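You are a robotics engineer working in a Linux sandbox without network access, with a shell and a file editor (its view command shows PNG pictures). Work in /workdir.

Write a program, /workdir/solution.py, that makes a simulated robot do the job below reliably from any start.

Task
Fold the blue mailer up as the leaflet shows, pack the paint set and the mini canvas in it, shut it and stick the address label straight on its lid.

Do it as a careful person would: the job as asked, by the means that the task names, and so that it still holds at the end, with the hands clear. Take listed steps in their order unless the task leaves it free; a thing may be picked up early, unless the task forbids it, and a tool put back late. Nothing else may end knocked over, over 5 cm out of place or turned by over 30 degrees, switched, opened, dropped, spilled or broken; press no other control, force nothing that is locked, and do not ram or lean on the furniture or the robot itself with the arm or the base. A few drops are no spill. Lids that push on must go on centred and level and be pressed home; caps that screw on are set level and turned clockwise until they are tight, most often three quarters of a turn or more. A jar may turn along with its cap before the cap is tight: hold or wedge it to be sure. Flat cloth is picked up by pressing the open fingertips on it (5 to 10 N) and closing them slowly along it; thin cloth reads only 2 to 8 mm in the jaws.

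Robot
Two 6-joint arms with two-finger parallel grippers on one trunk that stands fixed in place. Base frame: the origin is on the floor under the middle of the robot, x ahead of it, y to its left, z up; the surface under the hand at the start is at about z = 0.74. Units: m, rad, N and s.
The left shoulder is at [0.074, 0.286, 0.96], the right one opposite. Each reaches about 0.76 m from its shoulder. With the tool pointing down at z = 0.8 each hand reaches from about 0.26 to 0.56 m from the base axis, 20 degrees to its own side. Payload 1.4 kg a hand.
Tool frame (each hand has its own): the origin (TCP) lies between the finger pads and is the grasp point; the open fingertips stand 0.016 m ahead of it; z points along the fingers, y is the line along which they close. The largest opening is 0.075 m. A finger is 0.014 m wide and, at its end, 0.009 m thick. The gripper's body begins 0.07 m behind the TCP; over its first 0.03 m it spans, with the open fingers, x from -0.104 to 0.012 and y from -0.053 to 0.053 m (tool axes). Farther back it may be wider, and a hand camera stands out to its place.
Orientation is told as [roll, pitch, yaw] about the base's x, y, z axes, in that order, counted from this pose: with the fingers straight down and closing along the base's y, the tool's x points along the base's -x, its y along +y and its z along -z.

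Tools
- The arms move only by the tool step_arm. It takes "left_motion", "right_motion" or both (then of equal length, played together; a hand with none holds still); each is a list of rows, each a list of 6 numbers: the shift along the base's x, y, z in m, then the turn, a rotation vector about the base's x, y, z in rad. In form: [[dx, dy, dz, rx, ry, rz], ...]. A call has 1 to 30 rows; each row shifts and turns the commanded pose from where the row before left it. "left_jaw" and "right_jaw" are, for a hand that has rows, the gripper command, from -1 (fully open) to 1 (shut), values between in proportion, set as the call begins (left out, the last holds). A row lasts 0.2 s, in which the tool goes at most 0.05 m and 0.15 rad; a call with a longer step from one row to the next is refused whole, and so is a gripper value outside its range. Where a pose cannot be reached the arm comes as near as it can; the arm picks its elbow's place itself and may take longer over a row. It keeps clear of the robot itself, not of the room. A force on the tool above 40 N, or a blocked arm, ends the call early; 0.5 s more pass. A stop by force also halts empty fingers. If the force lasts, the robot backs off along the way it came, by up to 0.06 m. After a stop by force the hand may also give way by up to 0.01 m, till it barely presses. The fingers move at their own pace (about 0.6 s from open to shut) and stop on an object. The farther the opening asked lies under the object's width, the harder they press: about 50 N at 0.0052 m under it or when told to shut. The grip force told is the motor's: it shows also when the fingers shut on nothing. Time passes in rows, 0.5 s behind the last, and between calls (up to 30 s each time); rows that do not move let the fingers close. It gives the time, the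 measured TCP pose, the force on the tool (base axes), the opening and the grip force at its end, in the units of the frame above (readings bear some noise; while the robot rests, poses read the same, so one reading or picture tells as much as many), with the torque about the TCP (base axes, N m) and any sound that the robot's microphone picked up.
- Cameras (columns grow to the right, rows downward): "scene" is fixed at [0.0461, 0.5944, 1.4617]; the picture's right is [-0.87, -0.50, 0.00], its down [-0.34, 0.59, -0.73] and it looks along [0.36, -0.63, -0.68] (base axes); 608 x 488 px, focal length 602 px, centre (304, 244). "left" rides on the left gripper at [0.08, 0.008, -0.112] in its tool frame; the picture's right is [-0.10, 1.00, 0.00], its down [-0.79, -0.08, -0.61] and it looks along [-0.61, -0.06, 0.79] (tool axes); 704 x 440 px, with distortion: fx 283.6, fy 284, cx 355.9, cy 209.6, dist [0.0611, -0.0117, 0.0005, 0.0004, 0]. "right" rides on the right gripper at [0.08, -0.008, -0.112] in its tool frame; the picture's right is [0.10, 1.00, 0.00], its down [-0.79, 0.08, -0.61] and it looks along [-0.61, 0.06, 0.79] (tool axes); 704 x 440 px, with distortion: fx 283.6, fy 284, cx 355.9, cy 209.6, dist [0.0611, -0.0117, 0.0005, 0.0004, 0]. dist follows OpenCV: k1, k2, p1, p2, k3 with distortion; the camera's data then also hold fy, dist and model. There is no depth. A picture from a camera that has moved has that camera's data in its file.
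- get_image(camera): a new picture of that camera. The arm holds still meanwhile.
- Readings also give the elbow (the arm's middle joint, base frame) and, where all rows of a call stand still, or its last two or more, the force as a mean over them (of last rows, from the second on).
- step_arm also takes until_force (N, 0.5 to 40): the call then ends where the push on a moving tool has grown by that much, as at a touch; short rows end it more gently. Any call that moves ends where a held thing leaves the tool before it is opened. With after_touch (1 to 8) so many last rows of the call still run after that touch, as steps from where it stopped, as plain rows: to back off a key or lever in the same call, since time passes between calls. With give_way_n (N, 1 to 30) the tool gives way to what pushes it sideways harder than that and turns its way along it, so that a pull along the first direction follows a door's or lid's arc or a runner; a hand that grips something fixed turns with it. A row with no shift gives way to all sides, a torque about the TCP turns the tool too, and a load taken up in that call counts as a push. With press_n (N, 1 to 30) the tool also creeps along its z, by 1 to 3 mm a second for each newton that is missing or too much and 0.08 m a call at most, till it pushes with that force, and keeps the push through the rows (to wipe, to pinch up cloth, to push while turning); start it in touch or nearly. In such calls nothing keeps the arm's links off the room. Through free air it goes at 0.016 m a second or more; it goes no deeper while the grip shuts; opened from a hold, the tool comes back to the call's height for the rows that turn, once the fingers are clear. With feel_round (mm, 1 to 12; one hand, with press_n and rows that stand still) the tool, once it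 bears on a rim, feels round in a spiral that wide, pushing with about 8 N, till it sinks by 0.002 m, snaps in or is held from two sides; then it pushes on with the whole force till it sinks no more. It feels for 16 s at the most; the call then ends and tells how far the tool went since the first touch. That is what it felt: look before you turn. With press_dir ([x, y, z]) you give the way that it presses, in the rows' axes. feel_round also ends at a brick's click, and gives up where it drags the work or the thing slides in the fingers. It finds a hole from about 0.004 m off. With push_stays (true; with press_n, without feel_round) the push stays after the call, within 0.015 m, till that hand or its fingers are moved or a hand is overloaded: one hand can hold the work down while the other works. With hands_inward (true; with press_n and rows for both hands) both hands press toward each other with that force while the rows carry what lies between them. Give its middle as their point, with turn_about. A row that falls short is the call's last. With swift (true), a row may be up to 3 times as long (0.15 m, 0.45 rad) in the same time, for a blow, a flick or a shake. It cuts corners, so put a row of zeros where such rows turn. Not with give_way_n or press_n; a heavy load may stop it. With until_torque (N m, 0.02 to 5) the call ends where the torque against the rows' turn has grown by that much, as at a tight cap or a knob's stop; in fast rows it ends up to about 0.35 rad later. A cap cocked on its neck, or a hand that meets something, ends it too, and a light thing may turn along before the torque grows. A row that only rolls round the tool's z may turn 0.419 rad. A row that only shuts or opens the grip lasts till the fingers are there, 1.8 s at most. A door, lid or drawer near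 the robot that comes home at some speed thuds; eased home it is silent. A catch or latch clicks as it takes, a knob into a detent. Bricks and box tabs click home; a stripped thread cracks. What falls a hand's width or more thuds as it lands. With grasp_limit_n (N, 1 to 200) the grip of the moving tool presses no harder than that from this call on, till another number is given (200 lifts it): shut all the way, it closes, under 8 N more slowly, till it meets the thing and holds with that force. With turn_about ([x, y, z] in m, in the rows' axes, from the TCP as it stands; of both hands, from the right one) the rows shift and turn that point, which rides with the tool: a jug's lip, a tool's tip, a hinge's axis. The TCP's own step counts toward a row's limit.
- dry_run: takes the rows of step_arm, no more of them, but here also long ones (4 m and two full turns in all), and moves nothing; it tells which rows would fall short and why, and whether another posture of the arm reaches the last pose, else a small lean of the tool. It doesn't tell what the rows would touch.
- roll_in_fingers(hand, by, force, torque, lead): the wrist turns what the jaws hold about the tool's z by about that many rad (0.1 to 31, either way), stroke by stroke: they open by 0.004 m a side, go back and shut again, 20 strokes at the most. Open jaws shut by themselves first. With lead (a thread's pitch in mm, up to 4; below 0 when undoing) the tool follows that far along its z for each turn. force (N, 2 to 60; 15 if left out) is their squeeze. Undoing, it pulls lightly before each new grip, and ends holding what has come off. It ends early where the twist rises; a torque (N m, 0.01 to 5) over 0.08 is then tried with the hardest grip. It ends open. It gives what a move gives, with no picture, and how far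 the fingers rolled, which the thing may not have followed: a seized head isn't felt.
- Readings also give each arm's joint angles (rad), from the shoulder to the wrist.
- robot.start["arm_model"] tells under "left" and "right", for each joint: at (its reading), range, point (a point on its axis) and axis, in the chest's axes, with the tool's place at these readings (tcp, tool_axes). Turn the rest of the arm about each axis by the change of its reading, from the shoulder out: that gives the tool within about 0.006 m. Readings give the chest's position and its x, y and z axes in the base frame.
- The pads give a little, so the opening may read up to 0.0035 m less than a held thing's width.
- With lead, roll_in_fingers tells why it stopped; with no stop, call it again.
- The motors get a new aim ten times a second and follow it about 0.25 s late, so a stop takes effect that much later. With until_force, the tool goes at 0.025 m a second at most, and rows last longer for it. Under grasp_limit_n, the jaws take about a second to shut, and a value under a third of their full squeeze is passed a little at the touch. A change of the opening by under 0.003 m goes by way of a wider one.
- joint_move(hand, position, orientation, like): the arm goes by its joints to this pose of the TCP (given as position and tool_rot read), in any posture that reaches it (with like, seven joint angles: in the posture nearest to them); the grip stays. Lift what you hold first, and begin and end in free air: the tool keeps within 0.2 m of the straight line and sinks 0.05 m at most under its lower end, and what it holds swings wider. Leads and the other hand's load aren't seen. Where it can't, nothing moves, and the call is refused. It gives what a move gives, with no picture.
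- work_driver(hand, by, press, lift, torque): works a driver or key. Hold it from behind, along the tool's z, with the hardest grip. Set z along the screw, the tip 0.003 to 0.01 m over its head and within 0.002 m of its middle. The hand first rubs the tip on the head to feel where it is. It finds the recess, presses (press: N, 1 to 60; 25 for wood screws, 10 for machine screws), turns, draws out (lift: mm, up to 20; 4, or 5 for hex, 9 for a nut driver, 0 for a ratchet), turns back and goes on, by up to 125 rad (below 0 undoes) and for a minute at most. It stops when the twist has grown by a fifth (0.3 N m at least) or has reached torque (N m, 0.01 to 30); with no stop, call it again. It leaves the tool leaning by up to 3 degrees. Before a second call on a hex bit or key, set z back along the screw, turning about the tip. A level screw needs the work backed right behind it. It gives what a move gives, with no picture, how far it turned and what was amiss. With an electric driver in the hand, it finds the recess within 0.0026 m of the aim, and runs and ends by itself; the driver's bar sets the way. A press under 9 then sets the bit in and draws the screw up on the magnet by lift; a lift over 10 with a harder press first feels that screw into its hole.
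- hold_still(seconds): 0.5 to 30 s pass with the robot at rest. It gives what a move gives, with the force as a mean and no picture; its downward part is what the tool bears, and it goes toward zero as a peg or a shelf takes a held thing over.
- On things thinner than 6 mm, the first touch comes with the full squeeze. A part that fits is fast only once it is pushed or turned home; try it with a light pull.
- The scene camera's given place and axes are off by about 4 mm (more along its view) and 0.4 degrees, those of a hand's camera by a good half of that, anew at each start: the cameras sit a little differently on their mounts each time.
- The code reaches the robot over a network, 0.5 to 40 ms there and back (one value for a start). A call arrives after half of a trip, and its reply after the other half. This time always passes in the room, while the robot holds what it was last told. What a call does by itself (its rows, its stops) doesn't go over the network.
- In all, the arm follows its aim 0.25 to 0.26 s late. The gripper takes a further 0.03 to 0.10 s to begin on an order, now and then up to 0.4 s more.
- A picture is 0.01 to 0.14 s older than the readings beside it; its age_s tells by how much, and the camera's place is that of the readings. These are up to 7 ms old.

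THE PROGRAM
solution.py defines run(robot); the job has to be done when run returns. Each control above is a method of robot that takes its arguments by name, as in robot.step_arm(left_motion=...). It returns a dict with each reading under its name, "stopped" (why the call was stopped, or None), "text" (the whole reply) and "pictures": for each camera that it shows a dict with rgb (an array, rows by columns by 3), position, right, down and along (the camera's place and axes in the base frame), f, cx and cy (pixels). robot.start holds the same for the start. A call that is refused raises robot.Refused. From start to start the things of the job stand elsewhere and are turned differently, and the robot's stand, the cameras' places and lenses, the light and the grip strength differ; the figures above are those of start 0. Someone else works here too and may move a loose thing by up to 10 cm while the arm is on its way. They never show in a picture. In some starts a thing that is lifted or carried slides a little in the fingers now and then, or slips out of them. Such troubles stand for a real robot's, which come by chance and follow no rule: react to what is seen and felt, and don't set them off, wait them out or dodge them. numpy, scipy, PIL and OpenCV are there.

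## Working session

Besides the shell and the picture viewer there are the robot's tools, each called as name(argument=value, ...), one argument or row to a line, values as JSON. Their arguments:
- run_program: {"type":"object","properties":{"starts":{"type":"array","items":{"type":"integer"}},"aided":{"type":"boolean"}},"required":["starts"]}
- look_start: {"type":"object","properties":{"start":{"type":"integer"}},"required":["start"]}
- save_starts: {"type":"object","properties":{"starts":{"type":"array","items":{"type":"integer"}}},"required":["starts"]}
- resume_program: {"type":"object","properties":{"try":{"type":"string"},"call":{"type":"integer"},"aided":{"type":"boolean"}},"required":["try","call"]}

Start 0 reads:
t: 0.0
left_position: [0.2697, 0.047, 0.9865]
left_tool_rot: [-0.005, -0.003, -0.005]
left_ft_force: [-0.3, -0.1, -0.2]
left_wrist_torque: [0.01, 0.01, 0.01]
left_opening: 0.0752
left_gripper_force: 0.1
left_joint angles: [0.784, 0.328, 0.0, 1.415, 1.391, 1.569, 0.778]
left_elbow: [0.1348, 0.2265, 1.2104]
right_position: [0.2911, -0.1632, 1.0034]
right_tool_rot: [0.009, 0.0, 0.004]
right_ft_force: [-0.6, 0.2, -0.1]
right_wrist_torque: [0.04, 0.01, 0.04]
right_opening: 0.0752
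right_gripper_force: 0.1
right_joint angles: [0.459, 0.133, 0.0, 1.59, 1.414, 1.564, 0.454]
right_elbow: [0.1095, -0.2744, 1.2191]
chest position: [0.0001, 0.0001, 0.9601]
chest axes: [[1.0, -0.0004, 0.0], [0.0004, 1.0, 0.0], [0.0, 0.0, 1.0]]
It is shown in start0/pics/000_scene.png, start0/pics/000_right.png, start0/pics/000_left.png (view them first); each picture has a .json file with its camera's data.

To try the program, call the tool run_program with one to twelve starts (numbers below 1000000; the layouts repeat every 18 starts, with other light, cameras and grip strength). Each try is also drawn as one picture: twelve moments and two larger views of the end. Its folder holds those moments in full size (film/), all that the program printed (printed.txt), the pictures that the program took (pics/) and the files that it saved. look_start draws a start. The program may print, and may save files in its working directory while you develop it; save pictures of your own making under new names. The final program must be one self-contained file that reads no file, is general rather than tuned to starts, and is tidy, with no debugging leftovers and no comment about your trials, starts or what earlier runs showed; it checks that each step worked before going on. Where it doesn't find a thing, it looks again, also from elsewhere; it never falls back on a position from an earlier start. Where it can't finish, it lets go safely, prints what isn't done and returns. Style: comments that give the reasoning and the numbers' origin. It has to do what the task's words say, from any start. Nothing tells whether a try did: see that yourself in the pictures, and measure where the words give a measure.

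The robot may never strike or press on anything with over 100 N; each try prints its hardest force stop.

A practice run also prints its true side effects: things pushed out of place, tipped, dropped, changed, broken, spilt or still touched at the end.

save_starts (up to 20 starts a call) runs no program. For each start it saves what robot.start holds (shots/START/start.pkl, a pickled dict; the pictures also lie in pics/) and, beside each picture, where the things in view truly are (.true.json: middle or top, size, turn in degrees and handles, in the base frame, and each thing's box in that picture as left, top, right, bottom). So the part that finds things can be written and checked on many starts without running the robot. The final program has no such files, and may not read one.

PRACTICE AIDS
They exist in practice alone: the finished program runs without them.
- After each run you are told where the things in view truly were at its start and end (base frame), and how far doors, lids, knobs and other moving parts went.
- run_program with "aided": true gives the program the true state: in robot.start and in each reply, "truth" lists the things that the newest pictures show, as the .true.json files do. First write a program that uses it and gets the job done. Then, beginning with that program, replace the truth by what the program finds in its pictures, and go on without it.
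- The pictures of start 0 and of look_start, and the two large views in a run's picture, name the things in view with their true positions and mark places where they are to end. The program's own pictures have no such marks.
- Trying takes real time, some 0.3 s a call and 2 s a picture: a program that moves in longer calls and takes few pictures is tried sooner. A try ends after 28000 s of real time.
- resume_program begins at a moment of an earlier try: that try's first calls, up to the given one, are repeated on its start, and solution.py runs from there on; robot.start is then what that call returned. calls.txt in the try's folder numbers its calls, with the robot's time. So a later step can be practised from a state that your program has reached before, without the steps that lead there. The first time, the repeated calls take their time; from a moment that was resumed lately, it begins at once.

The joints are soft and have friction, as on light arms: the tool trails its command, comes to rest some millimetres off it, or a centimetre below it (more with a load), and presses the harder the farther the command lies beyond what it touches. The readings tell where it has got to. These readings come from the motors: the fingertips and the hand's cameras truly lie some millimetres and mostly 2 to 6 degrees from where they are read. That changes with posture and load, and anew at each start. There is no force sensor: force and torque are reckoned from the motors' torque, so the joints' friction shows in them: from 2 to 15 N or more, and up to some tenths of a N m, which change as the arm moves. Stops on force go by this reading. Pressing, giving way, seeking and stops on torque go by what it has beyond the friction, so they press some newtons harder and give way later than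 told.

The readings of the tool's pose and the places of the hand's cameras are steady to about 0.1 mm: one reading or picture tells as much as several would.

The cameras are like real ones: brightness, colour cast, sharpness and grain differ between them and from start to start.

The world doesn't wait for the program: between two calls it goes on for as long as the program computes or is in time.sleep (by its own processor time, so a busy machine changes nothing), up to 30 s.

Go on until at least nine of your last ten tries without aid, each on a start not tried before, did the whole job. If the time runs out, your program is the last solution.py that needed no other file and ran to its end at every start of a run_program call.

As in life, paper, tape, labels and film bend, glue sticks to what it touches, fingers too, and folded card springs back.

```bash
cd /workdir; ls -laR . | head -50; for f in start0/pics/*.json; do echo $f; cat $f; echo; done; nproc; free -g; python3 --version
```

```text
.:
total 16
drwxr-xr-x  4 agent agent 4096 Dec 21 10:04 .
drwxr-xr-x 22 root  root  4096 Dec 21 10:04 ..
drwxr-xr-x  2 agent agent 4096 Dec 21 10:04 pics
drwxr-xr-x  3 agent agent 4096 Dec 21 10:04 start0

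./pics:
total 8
drwxr-xr-x 2 agent agent 4096 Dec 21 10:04 .
drwxr-xr-x 4 agent agent 4096 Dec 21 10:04 ..

./start0:
total 12
drwxr-xr-x 3 agent agent 4096 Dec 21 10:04 .
drwxr-xr-x 4 agent agent 4096 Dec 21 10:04 ..
drwxr-xr-x 2 agent agent 4096 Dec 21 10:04 pics

./start0/pics:
total 1200
drwxr-xr-x 2 agent agent   4096 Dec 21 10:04 .
drwxr-xr-x 3 agent agent   4096 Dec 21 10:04 ..
-rw-r--r-- 1 agent agent    276 Jan  1  1970 000_left.json
-rw-r--r-- 1 agent agent 377728 Jan  1  1970 000_left.png
-rw-r--r-- 1 agent agent    275 Jan  1  1970 000_right.json
-rw-r--r-- 1 agent agent 400104 Jan  1  1970 000_right.png
-rw-r--r-- 1 agent agent    199 Jan  1  1970 000_scene.json
-rw-r--r-- 1 agent agent 421909 Jan  1  1970 000_scene.png
start0/pics/000_left.json
{"position": [0.1898, 0.0566, 1.0975], "right": [0.103, 0.9946, -0.0056], "down": [0.7838, -0.0777, 0.6162], "along": [0.6124, -0.0679, -0.7876], "f": 283.6, "cx": 355.9, "cy": 209.6, "fy": 284.0, "dist": [0.0611, -0.0117, 0.0005, 0.0004, 0], "model": "radial", "age_s": 0.02}
start0/pics/000_right.json
{"position": [0.211, -0.1734, 1.1149], "right": [-0.1012, 0.9948, 0.0081], "down": [0.7862, 0.075, 0.6134], "along": [0.6097, 0.0685, -0.7897], "f": 283.6, "cx": 355.9, "cy": 209.6, "fy": 284.0, "dist": [0.0611, -0.0117, 0.0005, 0.0004, 0], "model": "radial", "age_s": 0.043}
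start0/pics/000_scene.json
{"position": [0.0461, 0.5944, 1.4617], "right": [-0.8668, -0.4987, 0.0], "down": [-0.3411, 0.5928, -0.7295], "along": [0.3638, -0.6323, -0.6839], "f": 602.2, "cx": 304.0, "cy": 244.0, "age_s": 0.022}
2
               total        used        free      shared  buff/cache   available
Mem:               3           0           3           0           0           3
Swap:              0           0           0
Python 3.13.15
```

View /workdir/start0/pics/000_scene.png

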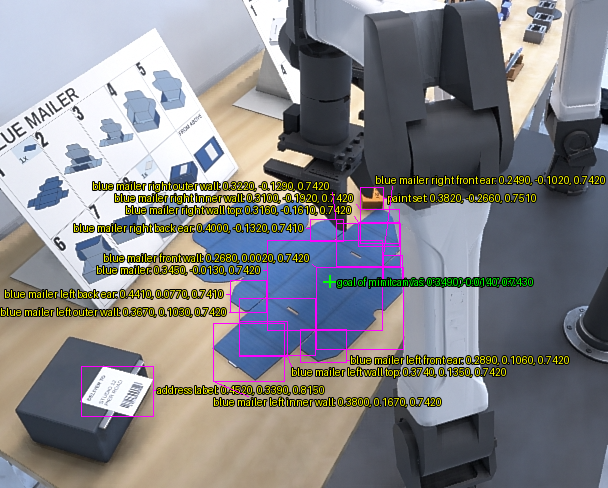

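View /workdir/start0/pics/000_left.png

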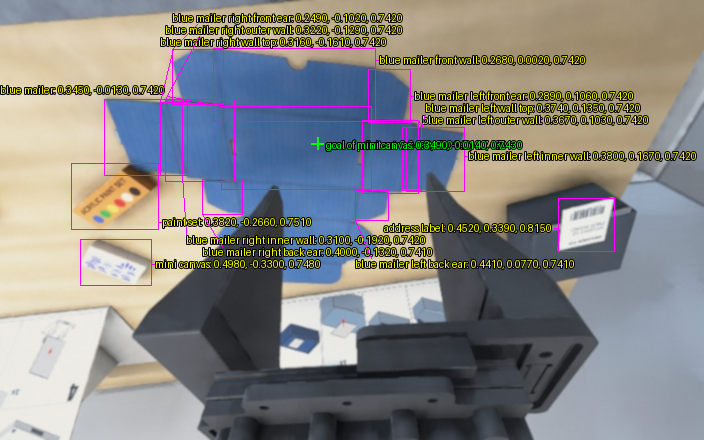

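View /workdir/start0/pics/000_right.png

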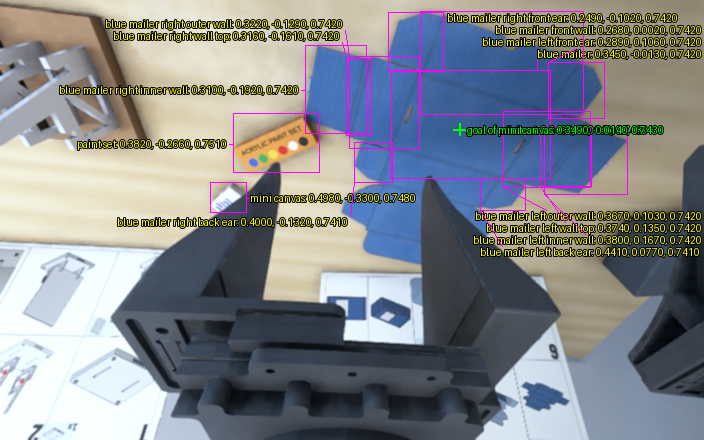

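save_starts(
  starts=[0,1,2,3,4,5,6,7,8,9,10,11,12,13,14,15,16,17],
)

```text
shots/0: start.pkl, pics/000_scene.true.json, pics/000_right.true.json, pics/000_left.true.json
shots/1: start.pkl, pics/000_scene.true.json, pics/000_right.true.json, pics/000_left.true.json
shots/2: start.pkl, pics/000_scene.true.json, pics/000_right.true.json, pics/000_left.true.json
shots/3: start.pkl, pics/000_scene.true.json, pics/000_right.true.json, pics/000_left.true.json
shots/4: start.pkl, pics/000_scene.true.json, pics/000_right.true.json, pics/000_left.true.json
shots/5: start.pkl, pics/000_scene.true.json, pics/000_right.true.json, pics/000_left.true.json
shots/6: start.pkl, pics/000_scene.true.json, pics/000_right.true.json, pics/000_left.true.json
shots/7: start.pkl, pics/000_scene.true.json, pics/000_right.true.json, pics/000_left.true.json
shots/8: start.pkl, pics/000_scene.true.json, pics/000_right.true.json, pics/000_left.true.json
shots/9: start.pkl, pics/000_scene.true.json, pics/000_right.true.json, pics/000_left.true.json
shots/10: start.pkl, pics/000_scene.true.json, pics/000_right.true.json, pics/000_left.true.json
shots/11: start.pkl, pics/000_scene.true.json, pics/000_right.true.json, pics/000_left.true.json
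shots/12: start.pkl, pics/000_scene.true.json, pics/000_right.true.json, pics/000_left.true.json
shots/13: start.pkl, pics/000_scene.true.json, pics/000_right.true.json, pics/000_left.true.json
shots/14: start.pkl, pics/000_scene.true.json, pics/000_right.true.json, pics/000_left.true.json
shots/15: start.pkl, pics/000_scene.true.json, pics/000_right.true.json, pics/000_left.true.json
shots/16: start.pkl, pics/000_scene.true.json, pics/000_right.true.json, pics/000_left.true.json
shots/17: start.pkl, pics/000_scene.true.json, pics/000_right.true.json, pics/000_left.true.json
```

```bash
cd /workdir; ls -R shots/0; cat shots/0/pics/000_left.true.json; echo; python3 -c "
import pickle
d=pickle.load(open('shots/0/start.pkl','rb'))
for k,v in d.items():
    if k=='pictures':
        for c,p in v.items(): print(c,{a:(b.shape if hasattr(b,'shape') else b) for a,b in p.items()})
    else: print(k,':',v)
"; pip list 2>/dev/null
```

```text
shots/0:
pics
start.pkl

shots/0/pics:
000_left.json
000_left.png
000_left.true.json
000_right.json
000_right.png
000_right.true.json
000_scene.json
000_scene.png
000_scene.true.json
{"time_s": 0.0, "things": [{"name": "blue mailer", "centre": [0.345, -0.013, 0.742], "size": [0.176, 0.098, 0.003], "yaw": -101.0, "tilt": 0, "foot_top_z": [0.74, 0.743], "box": [221, 106, 371, 189]}, {"name": "paint set", "centre": [0.382, -0.266, 0.751], "size": [0.11, 0.038, 0.018], "yaw": 119.0, "tilt": 2, "foot_top_z": [0.74, 0.761], "box": [71, 163, 158, 229]}, {"name": "blue mailer inside", "top": [0.349, -0.014, 0.743], "size": [0.132, 0.071], "yaw": -101.0}, {"name": "mini canvas", "centre": [0.498, -0.33, 0.748], "size": [0.076, 0.051, 0.017], "yaw": 44.0, "tilt": 0, "foot_top_z": [0.74, 0.757], "box": [80, 239, 151, 285]}, {"name": "address label", "centre":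 [0.452, 0.339, 0.815], "size": [0.054, 0.07, 0.0], "yaw": -77.0, "tilt": 0, "foot_top_z": [0.815, 0.816], "box": [558, 198, 614, 251]}, {"name": "blue mailer left front ear", "centre": [0.289, 0.106, 0.742], "handles": [[0.296, 0.121, 0.742]], "moves": "turns", "axis": [0.98, -0.19, 0.0], "pivot": [0.283, 0.086, 0.742], "now": -0.0, "shut_open": [90.0, 0.0], "box": [368, 69, 410, 122]}, {"name": "blue mailer front wall", "centre": [0.268, 0.002, 0.742], "moves": "turns", "axis": [0.19, 0.98, 0.0], "pivot": [0.297, -0.004, 0.742], "now": -0.0, "shut_open": [90.0, 0.0], "box": [213, 48, 375, 121]}, {"name": "blue mailer right wall top", "centre": [0.316, -0.161, 0.742], "moves": "turns", "axis": [-0.98, 0.19, 0.0], "pivot": [0.317, -0.157, 0.742], "now": -0.0, "shut_open": [90.0, 0.0], "box": [160, 102, 187, 175]}, {"name": "blue mailer right inner wall", "centre": [0.31, -0.192, 0.742], "handles": [[0.306, -0.213, 0.741]], "moves": "turns", "axis": [-0.98, 0.19, 0.0], "pivot": [0.315, -0.164, 0.742], "now": -0.0, "shut_open": [90.0, 0.0], "box": [104, 99, 182, 175]}, {"name": "blue mailer left outer wall", "centre": [0.367, 0.103, 0.742], "moves": "turns", "axis": [0.98, -0.19, 0.0], "pivot": [0.362, 0.074, 0.742], "now": -0.0, "shut_open": [90.0, 0.0], "box": [362, 120, 418, 193]}, {"name": "blue mailer right outer wall", "centre": [0.322, -0.129, 0.742], "moves": "turns", "axis": [-0.98, 0.19, 0.0], "pivot": [0.328, -0.1, 0.742], "now": 0.0, "shut_open": [90.0, 0.0], "box": [165, 99, 234, 181]}, {"name": "blue mailer right front ear", "centre": [0.249, -0.102, 0.742], "handles": [[0.25, -0.119, 0.742]], "moves": "turns", "axis": [-0.98, 0.19, 0.0], "pivot": [0.251, -0.081, 0.742], "now": -0.0, "shut_open": [90.0, 0.0], "box": [172, 49, 223, 104]}, {"name": "blue mailer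 left wall top", "centre": [0.374, 0.135, 0.742], "moves": "turns", "axis": [0.98, -0.19, 0.0], "pivot": [0.373, 0.132, 0.742], "now": -0.0, "shut_open": [90.0, 0.0], "box": [402, 127, 421, 190]}, {"name": "blue mailer right back ear", "centre": [0.4, -0.132, 0.741], "handles": [[0.393, -0.147, 0.741]], "moves": "turns", "axis": [-0.98, 0.19, 0.0], "pivot": [0.406, -0.111, 0.741], "now": 0.0, "shut_open": [90.0, 0.0], "box": [202, 179, 242, 214]}, {"name": "blue mailer left inner wall", "centre": [0.38, 0.167, 0.742], "handles": [[0.384, 0.188, 0.742]], "moves": "turns", "axis": [0.98, -0.19, 0.0], "pivot": [0.374, 0.138, 0.742], "now": -0.0, "shut_open": [90.0, 0.0], "box": [406, 127, 464, 191]}, {"name": "blue mailer left back ear", "centre": [0.441, 0.077, 0.741], "handles": [[0.44, 0.093, 0.741]], "moves": "turns", "axis": [0.98, -0.19, 0.0], "pivot": [0.439, 0.055, 0.741], "now": 0.0, "shut_open": [90.0, 0.0], "box": [355, 190, 388, 220]}]}
stopped : None
text : t: 0.0
left_position: [0.2697, 0.047, 0.9865]
left_tool_rot: [-0.005, -0.003, -0.005]
left_ft_force: [-0.3, -0.1, -0.2]
left_wrist_torque: [0.01, 0.01, 0.01]
left_opening: 0.0752
left_gripper_force: 0.1
left_joint angles: [0.784, 0.328, 0.0, 1.415, 1.391, 1.569, 0.778]
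left_elbow: [0.1348, 0.2265, 1.2104]
right_position: [0.2911, -0.1632, 1.0034]
right_tool_rot: [0.009, 0.0, 0.004]
right_ft_force: [-0.6, 0.2, -0.1]
right_wrist_torque: [0.04, 0.01, 0.04]
right_opening: 0.0752
right_gripper_force: 0.1
right_joint angles: [0.459, 0.133, 0.0, 1.59, 1.414, 1.564, 0.454]
right_elbow: [0.1095, -0.2744, 1.2191]
chest position: [0.0001, 0.0001, 0.9601]
chest axes: [[1.0, -0.0004, 0.0], [0.0004, 1.0, 0.0], [0.0, 0.0, 1.0]]
t : 0.0
left_position : [0.2697, 0.047, 0.9865]
left_tool_rot : [-0.005, -0.003, -0.005]
left_ft_force : [-0.3, -0.1, -0.2]
left_wrist_torque : [0.01, 0.01, 0.01]
left_opening : 0.0752
left_gripper_force : 0.1
left_joint angles : [0.784, 0.328, 0.0, 1.415, 1.391, 1.569, 0.778]
left_elbow : [0.1348, 0.2265, 1.2104]
right_position : [0.2911, -0.1632, 1.0034]
right_tool_rot : [0.009, 0.0, 0.004]
right_ft_force : [-0.6, 0.2, -0.1]
right_wrist_torque : [0.04, 0.01, 0.04]
right_opening : 0.0752
right_gripper_force : 0.1
right_joint angles : [0.459, 0.133, 0.0, 1.59, 1.414, 1.564, 0.454]
right_elbow : [0.1095, -0.2744, 1.2191]
chest position : [0.0001, 0.0001, 0.9601]
chest axes : [[1.0, -0.0004, 0.0], [0.0004, 1.0, 0.0], [0.0, 0.0, 1.0]]
scene {'position': (3,), 'right': (3,), 'down': (3,), 'along': (3,), 'f': 602.2, 'cx': 304.0, 'cy': 244.0, 'age_s': 0.022, 'rgb': (488, 608, 3)}
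right {'position': (3,), 'right': (3,), 'down': (3,), 'along': (3,), 'f': 283.6, 'cx': 355.9, 'cy': 209.6, 'fy': 284.0, 'dist': (5,), 'model': 'radial', 'age_s': 0.043, 'rgb': (440, 704, 3)}
left {'position': (3,), 'right': (3,), 'down': (3,), 'along': (3,), 'f': 283.6, 'cx': 355.9, 'cy': 209.6, 'fy': 284.0, 'dist': (5,), 'model': 'radial', 'age_s': 0.02, 'rgb': (440, 704, 3)}
arm_model : {'left': {'at': [0.78365, 0.32742, 0.0, 1.41616, 1.39085, 1.5694, 0.77911], 'range': [[-2.58309, 3.01942], [-1.53589, 2.05949], [0.0, 0.0], [0.03491, 3.05433], [-1.53589, 1.53589], [0.03491, 3.10669], [-2.05949, 2.05949]], 'point': [[0.06, 0.3, -0.0409], [0.0741, 0.2859, 0.0], [0.0741, 0.2859, 0.0], [0.1343, 0.2259, 0.25], [0.3126, 0.0483, 0.2669], [0.3409, 0.02, 0.1932], [0.3131, 0.0477, 0.1576]], 'axis': [[0.0, 0.0, -1.0], [0.7059, 0.7084, 0.0], [0.0, 0.0, 0.0], [0.7059, 0.7084, 0.0], [0.7059, 0.7084, 0.0], [0.7083, -0.7058, 0.0071], [-0.0041, 0.006, 1.0]], 'slides': [False, False, False, False, False, False, False], 'tcp': [0.2696, 0.0471, 0.0265], 'tool_axes': [[-1.0, 0.0045, -0.0042], [0.0045, 1.0, -0.006], [0.0041, -0.006, -1.0]]}, 'right': {'at': [0.45885, 0.13334, 0.0, 1.59034, 1.41337, 1.56329, 0.45431], 'range': [[-2.58309, 3.01942], [-1.53589, 2.05949], [0.0, 0.0], [0.03491, 3.05433], [-1.53589, 1.53589], [0.03491, 3.10669], [-2.05949, 2.05949]], 'point': [[0.06, -0.3, -0.0409], [0.0779, -0.2911, 0.0], [0.0779, -0.2911, 0.0], [0.1094, -0.2756, 0.2617], [0.3347, -0.1643, 0.2837], [0.3704, -0.1467, 0.2098], [0.335, -0.1639, 0.1744]], 'axis': [[0.0, 0.0, 1.0], [-0.4429, 0.8966, 0.0], [0.0, 0.0, 0.0], [-0.4429, 0.8966, 0.0], [-0.4429, 0.8966, 0.0], [-0.8966, -0.4429, -0.0045], [0.0008, 0.0087, -1.0]], 'slides': [False, False, False, False, False, False, False], 'tcp': [0.2911, -0.1629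, 0.0433], 'tool_axes': [[-1.0, -0.0045, -0.0008], [-0.0045, 1.0, 0.0087], [0.0008, 0.0087, -1.0]]}}
```

```bash
cd /workdir; python3 -c "
import cv2,numpy as np
for cam in ['scene','left','right']:
    ims=[cv2.imread(f'shots/{i}/pics/000_{cam}.png') for i in range(18)]
    print([im.shape for im in ims])
    ims=[cv2.resize(im,(608,488) if cam=='scene' else (640,400)) for im in ims]
    for i,im in enumerate(ims): cv2.putText(im,str(i),(10,30),0,1,(0,0,255),2)
    for k in range(2):
        cv2.imwrite(f'pics/m_{cam}_{k}.png',np.vstack([np.hstack(ims[k*9+r*3:k*9+r*3+3]) for r in range(3)]))
"; python3 -m pip list 2>/dev/null; python3 -c "import matplotlib; print(matplotlib.__version__)"; python3 -c "import mujoco"; python3 -c "import cv2,scipy,numpy;print(cv2.__version__,scipy.__version__,numpy.__version__)"
```

```text
[(488, 608, 3), (488, 608, 3), (488, 608, 3), (488, 608, 3), (488, 608, 3), (488, 608, 3), (488, 608, 3), (488, 608, 3), (488, 608, 3), (488, 608, 3), (488, 608, 3), (488, 608, 3), (488, 608, 3), (488, 608, 3), (488, 608, 3), (488, 608, 3), (488, 608, 3), (488, 608, 3)]
[(440, 704, 3), (440, 704, 3), (440, 704, 3), (440, 704, 3), (440, 704, 3), (440, 704, 3), (440, 704, 3), (440, 704, 3), (440, 704, 3), (440, 704, 3), (440, 704, 3), (440, 704, 3), (440, 704, 3), (440, 704, 3), (440, 704, 3), (440, 704, 3), (440, 704, 3), (440, 704, 3)]
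[(440, 704, 3), (440, 704, 3), (440, 704, 3), (440, 704, 3), (440, 704, 3), (440, 704, 3), (440, 704, 3), (440, 704, 3), (440, 704, 3), (440, 704, 3), (440, 704, 3), (440, 704, 3), (440, 704, 3), (440, 704, 3), (440, 704, 3), (440, 704, 3), (440, 704, 3), (440, 704, 3)]
4.12.0 1.16.1 2.3.5Traceback (most recent call last):
  File "<string>", line 1, in <module>
    import matplotlib; print(matplotlib.__version__)
    ^^^^^^^^^^^^^^^^^
ModuleNotFoundError: No module named 'matplotlib'
```

View /workdir/pics/m_scene_0.png

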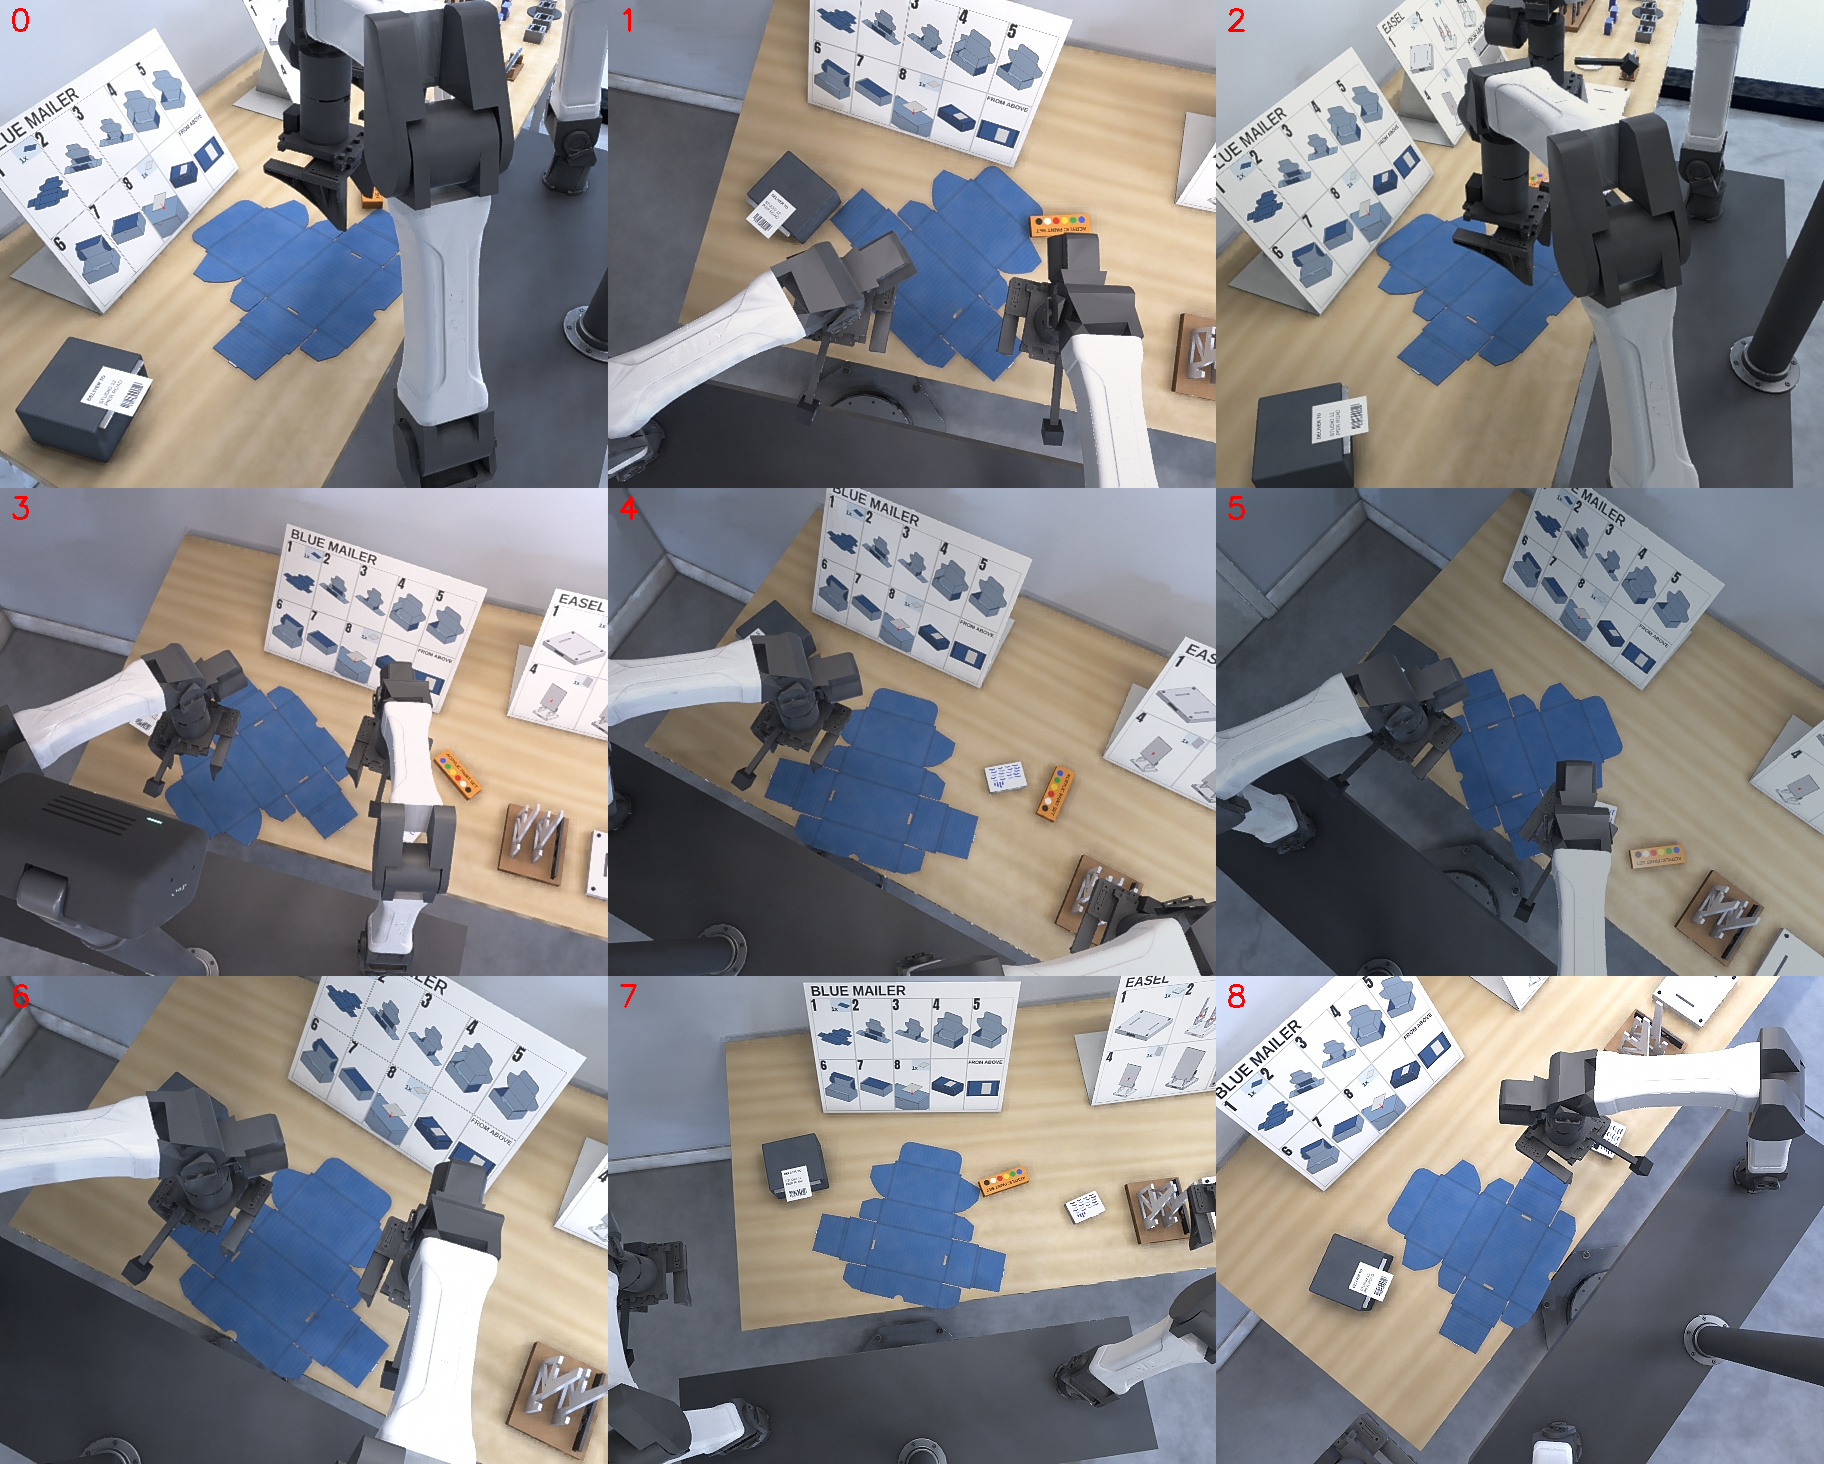

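View /workdir/pics/m_scene_1.png

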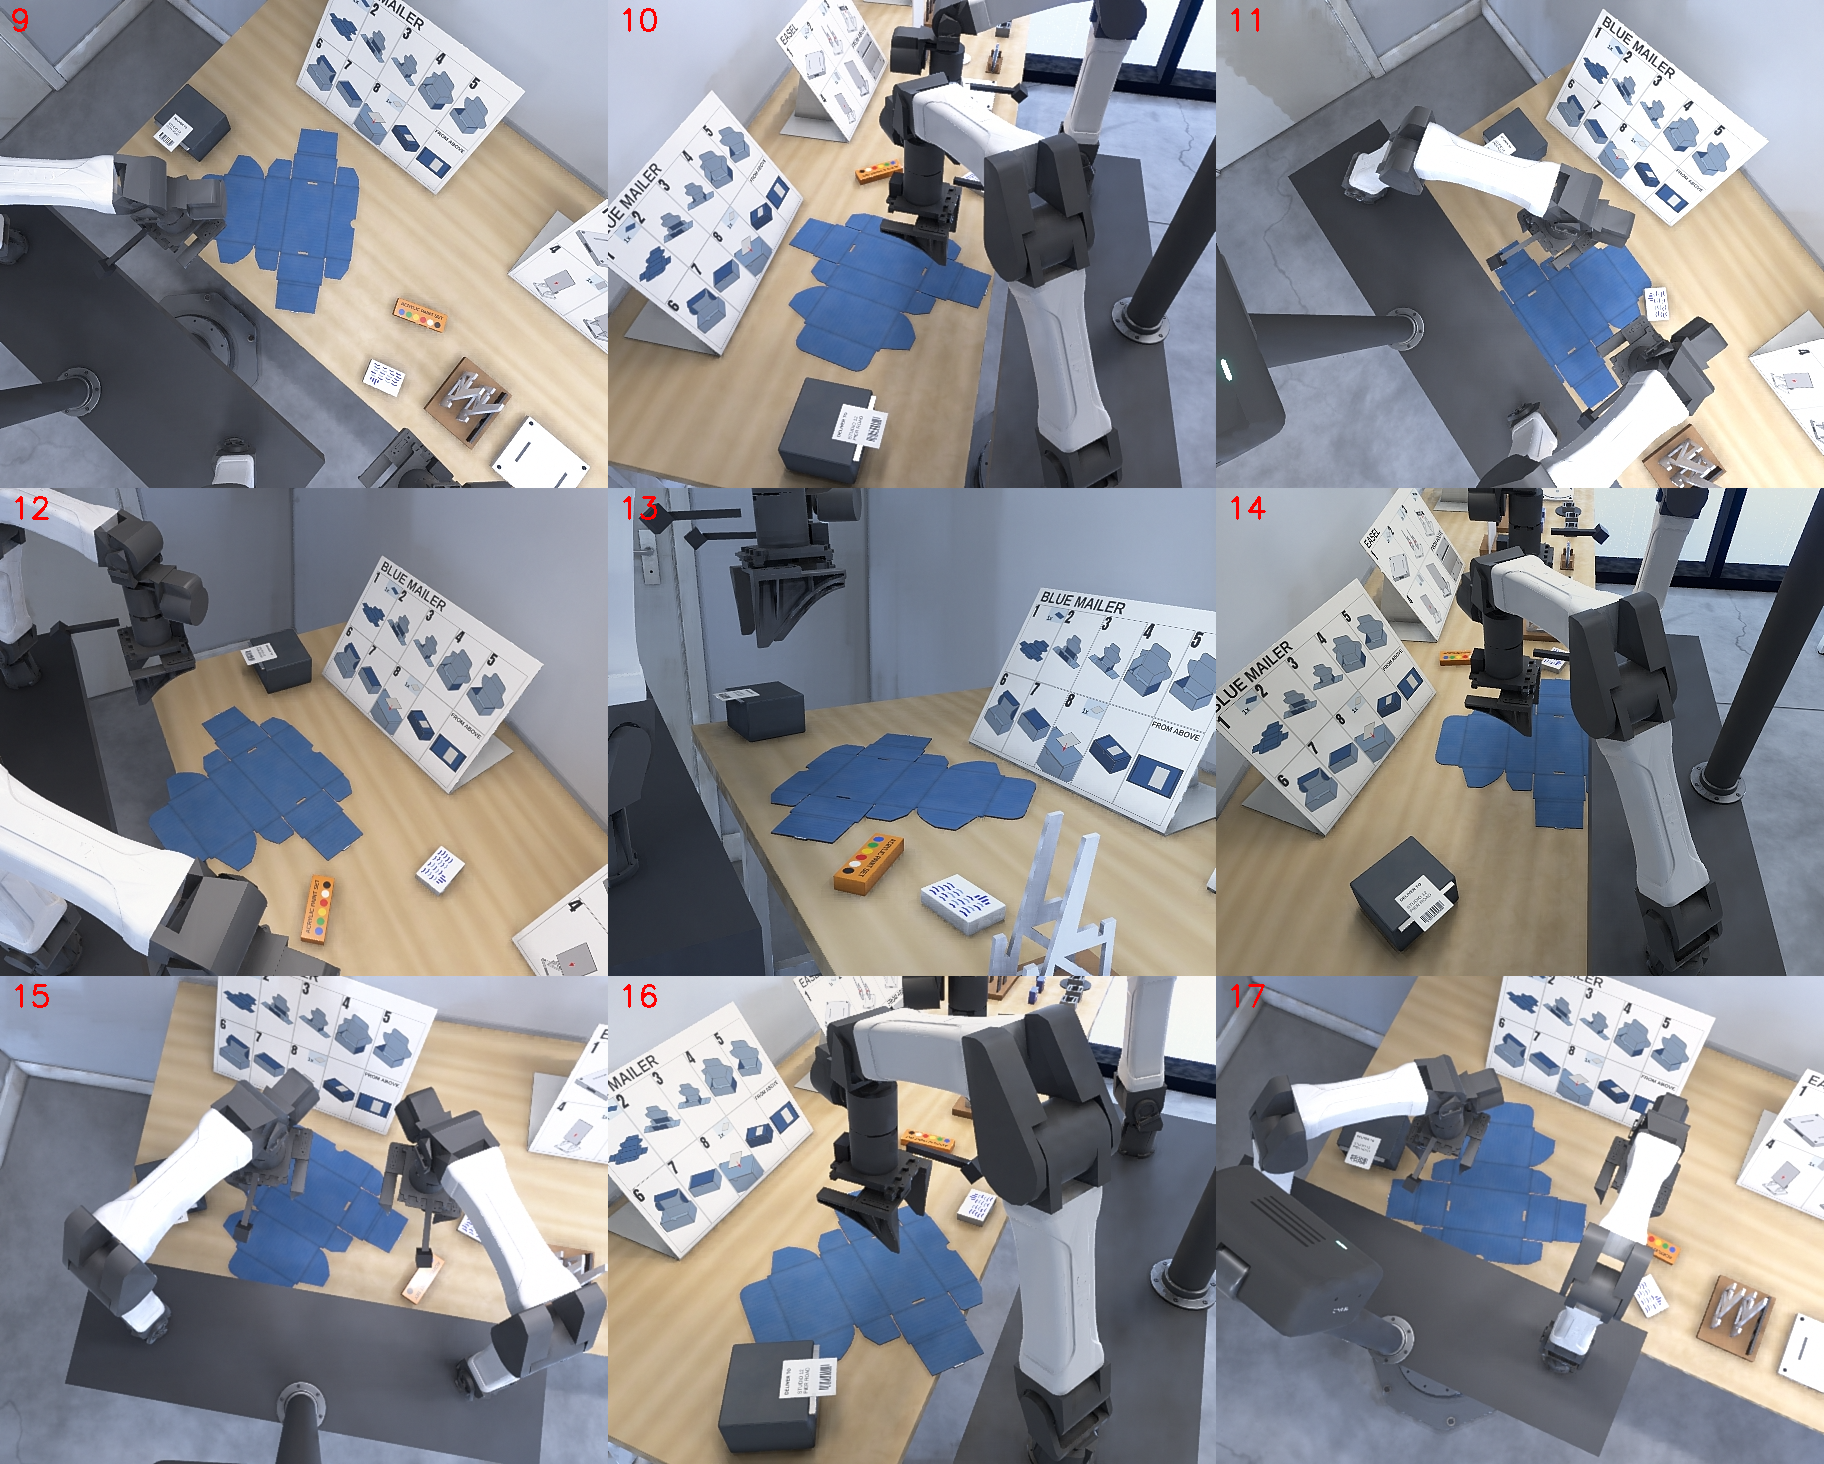

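```bash
cd /workdir; python3 -c "
import json,pickle,numpy as np
for i in range(18):
    T={}
    for c in ['scene','left','right']:
        for t in json.load(open(f'shots/{i}/pics/000_{c}.true.json'))['things']: T[t['name']]=t
    d=pickle.load(open(f'shots/{i}/start.pkl','rb'))
    s=f'{i:2d} '
    for n in ['blue mailer','paint set','mini canvas','address label']:
        t=T.get(n)
        s+=f\"| {n[:5]} {t['centre']} {t['yaw']:5.0f} \" if t else '| none '
    print(s)
    print('      ',T['blue mailer']['size'],d['left_position'],d['right_position'],np.round(d['pictures']['scene']['position'],2),d['pictures']['scene']['f'],d['chest position'], [n for n in T if not n.startswith('blue m') and n not in ('paint set','mini canvas','address label')])
names=set()
for i in range(18):
    for c in ['scene','left','right']:
        for t in json.load(open(f'shots/{i}/pics/000_{c}.true.json'))['things']: names.add(t['name'])
print(names)
"
python3 -c "
import cv2
im=cv2.imread('shots/13/pics/000_scene.png')
cv2.imwrite('pics/z.png',cv2.resize(im[90:350,350:608],None,fx=5,fy=5,interpolation=cv2.INTER_CUBIC))
im=cv2.imread('shots/7/pics/000_scene.png')
cv2.imwrite('pics/z2.png',cv2.resize(im[0:350,140:500],None,fx=4,fy=4,interpolation=cv2.INTER_CUBIC))
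"
```

```text
 0 | blue  [0.345, -0.013, 0.742]  -101 | paint [0.382, -0.266, 0.751]   119 | mini  [0.498, -0.33, 0.748]    44 | addre [0.452, 0.339, 0.815]   -77 
       [0.176, 0.098, 0.003] [0.2697, 0.047, 0.9865] [0.2911, -0.1632, 1.0034] [0.05 0.59 1.46] 602.2 [0.0001, 0.0001, 0.9601] []
 1 | blue  [0.409, -0.075, 0.742]  -122 | paint [0.563, -0.297, 0.751]   105 | mini  [0.362, -0.344, 0.748]  -175 | addre [0.458, 0.213, 0.815]  -119 
       [0.176, 0.098, 0.003] [0.2738, 0.0159, 0.9805] [0.3075, -0.2479, 0.9556] [ 0.27 -0.08  1.75] 554.4 [-0.0001, 0.0001, 0.9598] []
 2 | blue  [0.362, -0.122, 0.742]  -110 | paint [0.399, -0.403, 0.749]    56 | mini  [0.26, -0.441, 0.748]   -75 | addre [0.471, 0.217, 0.815]   -59 
       [0.176, 0.098, 0.003] [0.2739, -0.0116, 0.9568] [0.3002, -0.3303, 0.9567] [0.13 0.53 1.51] 591.1 [-0.0002, 0.0001, 0.9602] ['easel cheek']
 3 | blue  [0.438, -0.005, 0.742]    53 | paint [0.485, -0.377, 0.749]  -128 | mini  [0.346, -0.29, 0.748]    64 | addre [0.406, 0.266, 0.815]  -107 
       [0.176, 0.098, 0.003] [0.2585, 0.0868, 1.0072] [0.3279, -0.2212, 0.9568] [-0.09 -0.21  2.06] 670.4 [0.0, 0.0, 0.9598] []
 4 | blue  [0.295, -0.082, 0.741]   -79 | paint [0.488, -0.398, 0.749]  -180 | mini  [0.471, -0.295, 0.748]   128 | addre [0.465, 0.283, 0.815]  -108 
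       [0.176, 0.098, 0.003] [0.2733, 0.0213, 0.9561] [0.2099, -0.5125, 0.9982] [ 0.14 -0.25  1.79] 534.0 [0.0001, 0.0, 0.96] ['easel cheek', 'cross bar']
 5 | blue  [0.421, 0.09, 0.741]  -123 | paint [0.453, -0.285, 0.749]   134 | mini  [0.441, -0.152, 0.748]    21 | addre [0.399, 0.395, 0.815]   -87 
       [0.176, 0.098, 0.003] [0.2799, 0.1815, 1.0202] [0.316, -0.1047, 0.9564] [ 0.27 -0.07  1.83] 508.3 [-0.0, -0.0002, 0.9601] []
 6 | blue  [0.296, -0.065, 0.741]  -103 | paint [0.489, -0.286, 0.749]    37 | mini  [0.348, -0.342, 0.748]  -163 | addre [0.437, 0.217, 0.815]  -102 
       [0.176, 0.098, 0.003] [0.2736, 0.0191, 0.9557] [0.2985, -0.2585, 0.9558] [ 0.13 -0.2   1.7 ] 583.0 [-0.0001, -0.0001, 0.96] []
 7 | blue  [0.362, -0.031, 0.741]  -110 | paint [0.493, -0.265, 0.75]   102 | mini  [0.409, -0.436, 0.748]   106 | addre [0.53, 0.19, 0.815]   -84 
       [0.176, 0.098, 0.003] [0.2919, 0.4103, 0.9541] [0.2676, -0.5838, 0.9564] [ 0.19 -0.01  1.85] 503.9 [0.0001, -0.0, 0.9599] ['easel cheek', 'cross bar', 'easel parts holder', 'easel foot', 'label feeder']
 8 | blue  [0.346, 0.087, 0.741]   -81 | paint [0.423, -0.217, 0.749]   -72 | mini  [0.323, -0.234, 0.748]   -78 | addre [0.511, 0.295, 0.815]   -74 
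       [0.176, 0.098, 0.003] [0.2517, 0.4685, 1.0163] [0.3217, -0.0931, 0.9559] [0.26 0.16 1.8 ] 517.2 [0.0001, -0.0, 0.96] ['easel cheek']
 9 | blue  [0.514, -0.089, 0.742]    33 | paint [0.506, -0.414, 0.749]   -70 | mini  [0.354, -0.437, 0.748]   107 | addre [0.453, 0.245, 0.815]   -90 
       [0.176, 0.098, 0.003] [0.2735, 0.0246, 0.9569] [0.2049, -0.515, 0.9976] [ 0.31 -0.26  1.81] 487.5 [0.0, -0.0002, 0.9601] ['easel cheek']
10 | blue  [0.41, -0.138, 0.742]   -11 | paint [0.496, -0.4, 0.749]    36 | mini  [0.255, -0.41, 0.748]   147 | addre [0.353, 0.245, 0.815]   -90 
       [0.176, 0.098, 0.003] [0.2719, -0.0261, 0.9573] [0.2916, -0.2662, 0.9567] [0.21 0.55 1.56] 524.9 [-0.0001, -0.0, 0.9601] []
11 | blue  [0.225, -0.173, 0.741]   -91 | paint [0.339, -0.382, 0.749]  -135 | mini  [0.452, -0.282, 0.75]    59 | addre [0.352, 0.23, 0.815]   -88 
       [0.176, 0.098, 0.003] [0.2702, -0.0375, 0.9767] [0.253, -0.3032, 0.9556] [ 0.17 -0.12  1.76] 420.2 [0.0, -0.0, 0.96] []
12 | blue  [0.473, -0.049, 0.742]   106 | paint [0.436, -0.34, 0.749]    56 | mini  [0.66, -0.36, 0.748]  -158 | addre [0.543, 0.231, 0.815]   -91 
       [0.176, 0.098, 0.003] [0.2682, 0.0472, 0.9835] [0.2249, -0.5003, 0.9764] [ 0.27 -0.67  1.61] 536.3 [0.0, 0.0001, 0.9598] ['easel cheek', 'easel parts holder']
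13 | blue  [0.44, 0.053, 0.742]  -135 | paint [0.34, -0.204, 0.749]  -138 | mini  [0.392, -0.323, 0.748]   -79 | addre [0.313, 0.354, 0.815]   -83 
       [0.176, 0.098, 0.003] [0.3188, 0.0984, 0.9794] [0.2556, -0.0921, 1.0092] [ 0.08 -0.83  1.13] 667.7 [-0.0001, 0.0001, 0.9598] ['label feeder']
14 | blue  [0.22, -0.174, 0.741]   -87 | paint [0.475, -0.437, 0.749]  -171 | mini  [0.24, -0.451, 0.748]    67 | addre [0.404, 0.236, 0.815]  -128 
       [0.176, 0.098, 0.003] [0.2717, -0.0392, 0.9561] [0.266, -0.2916, 1.019] [0.23 0.56 1.52] 502.0 [-0.0001, -0.0, 0.96] []
15 | blue  [0.393, 0.045, 0.742]    68 | paint [0.235, -0.211, 0.749]   154 | mini  [0.36, -0.314, 0.748]  -110 | addre [0.283, 0.324, 0.815]   -66 
       [0.176, 0.098, 0.003] [0.3104, 0.122, 0.997] [0.3093, -0.1262, 0.9872] [0.12 0.02 1.82] 503.6 [-0.0, -0.0, 0.9599] []
16 | blue  [0.376, 0.03, 0.742]   -41 | paint [0.457, -0.311, 0.749]     2 | mini  [0.296, -0.157, 0.748]   -93 | addre [0.376, 0.307, 0.815]   -63 
       [0.176, 0.098, 0.003] [0.3108, 0.1254, 0.9564] [0.2925, -0.1605, 0.9876] [0.1  0.62 1.47] 574.8 [-0.0001, 0.0, 0.9602] ['label feeder']
17 | blue  [0.281, -0.039, 0.741]   -74 | paint [0.353, -0.39, 0.749]    86 | mini  [0.249, -0.421, 0.748]  -129 | addre [0.276, 0.237, 0.815]   -84 
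       [0.176, 0.098, 0.003] [0.2729, 0.0297, 0.9557] [0.336, -0.2986, 0.9557] [-0.04 -0.26  2.11] 667.8 [0.0001, 0.0001, 0.9599] []
{'easel parts holder', 'easel cheek', 'mini canvas', 'blue mailer left inner wall', 'blue mailer right outer wall', 'blue mailer left outer wall', 'blue mailer lid', 'blue mailer', 'blue mailer left back ear', 'blue mailer back wall', 'blue mailer right lid wing', 'blue mailer left wall top', 'blue mailer right wall top', 'address label', 'paint set', 'blue mailer tuck flap', 'easel foot', 'blue mailer front wall', 'label feeder', 'cross bar', 'blue mailer right front ear', 'blue mailer right inner wall', 'blue mailer left lid wing', 'blue mailer right back ear', 'blue mailer left front ear', 'blue mailer inside'}
```

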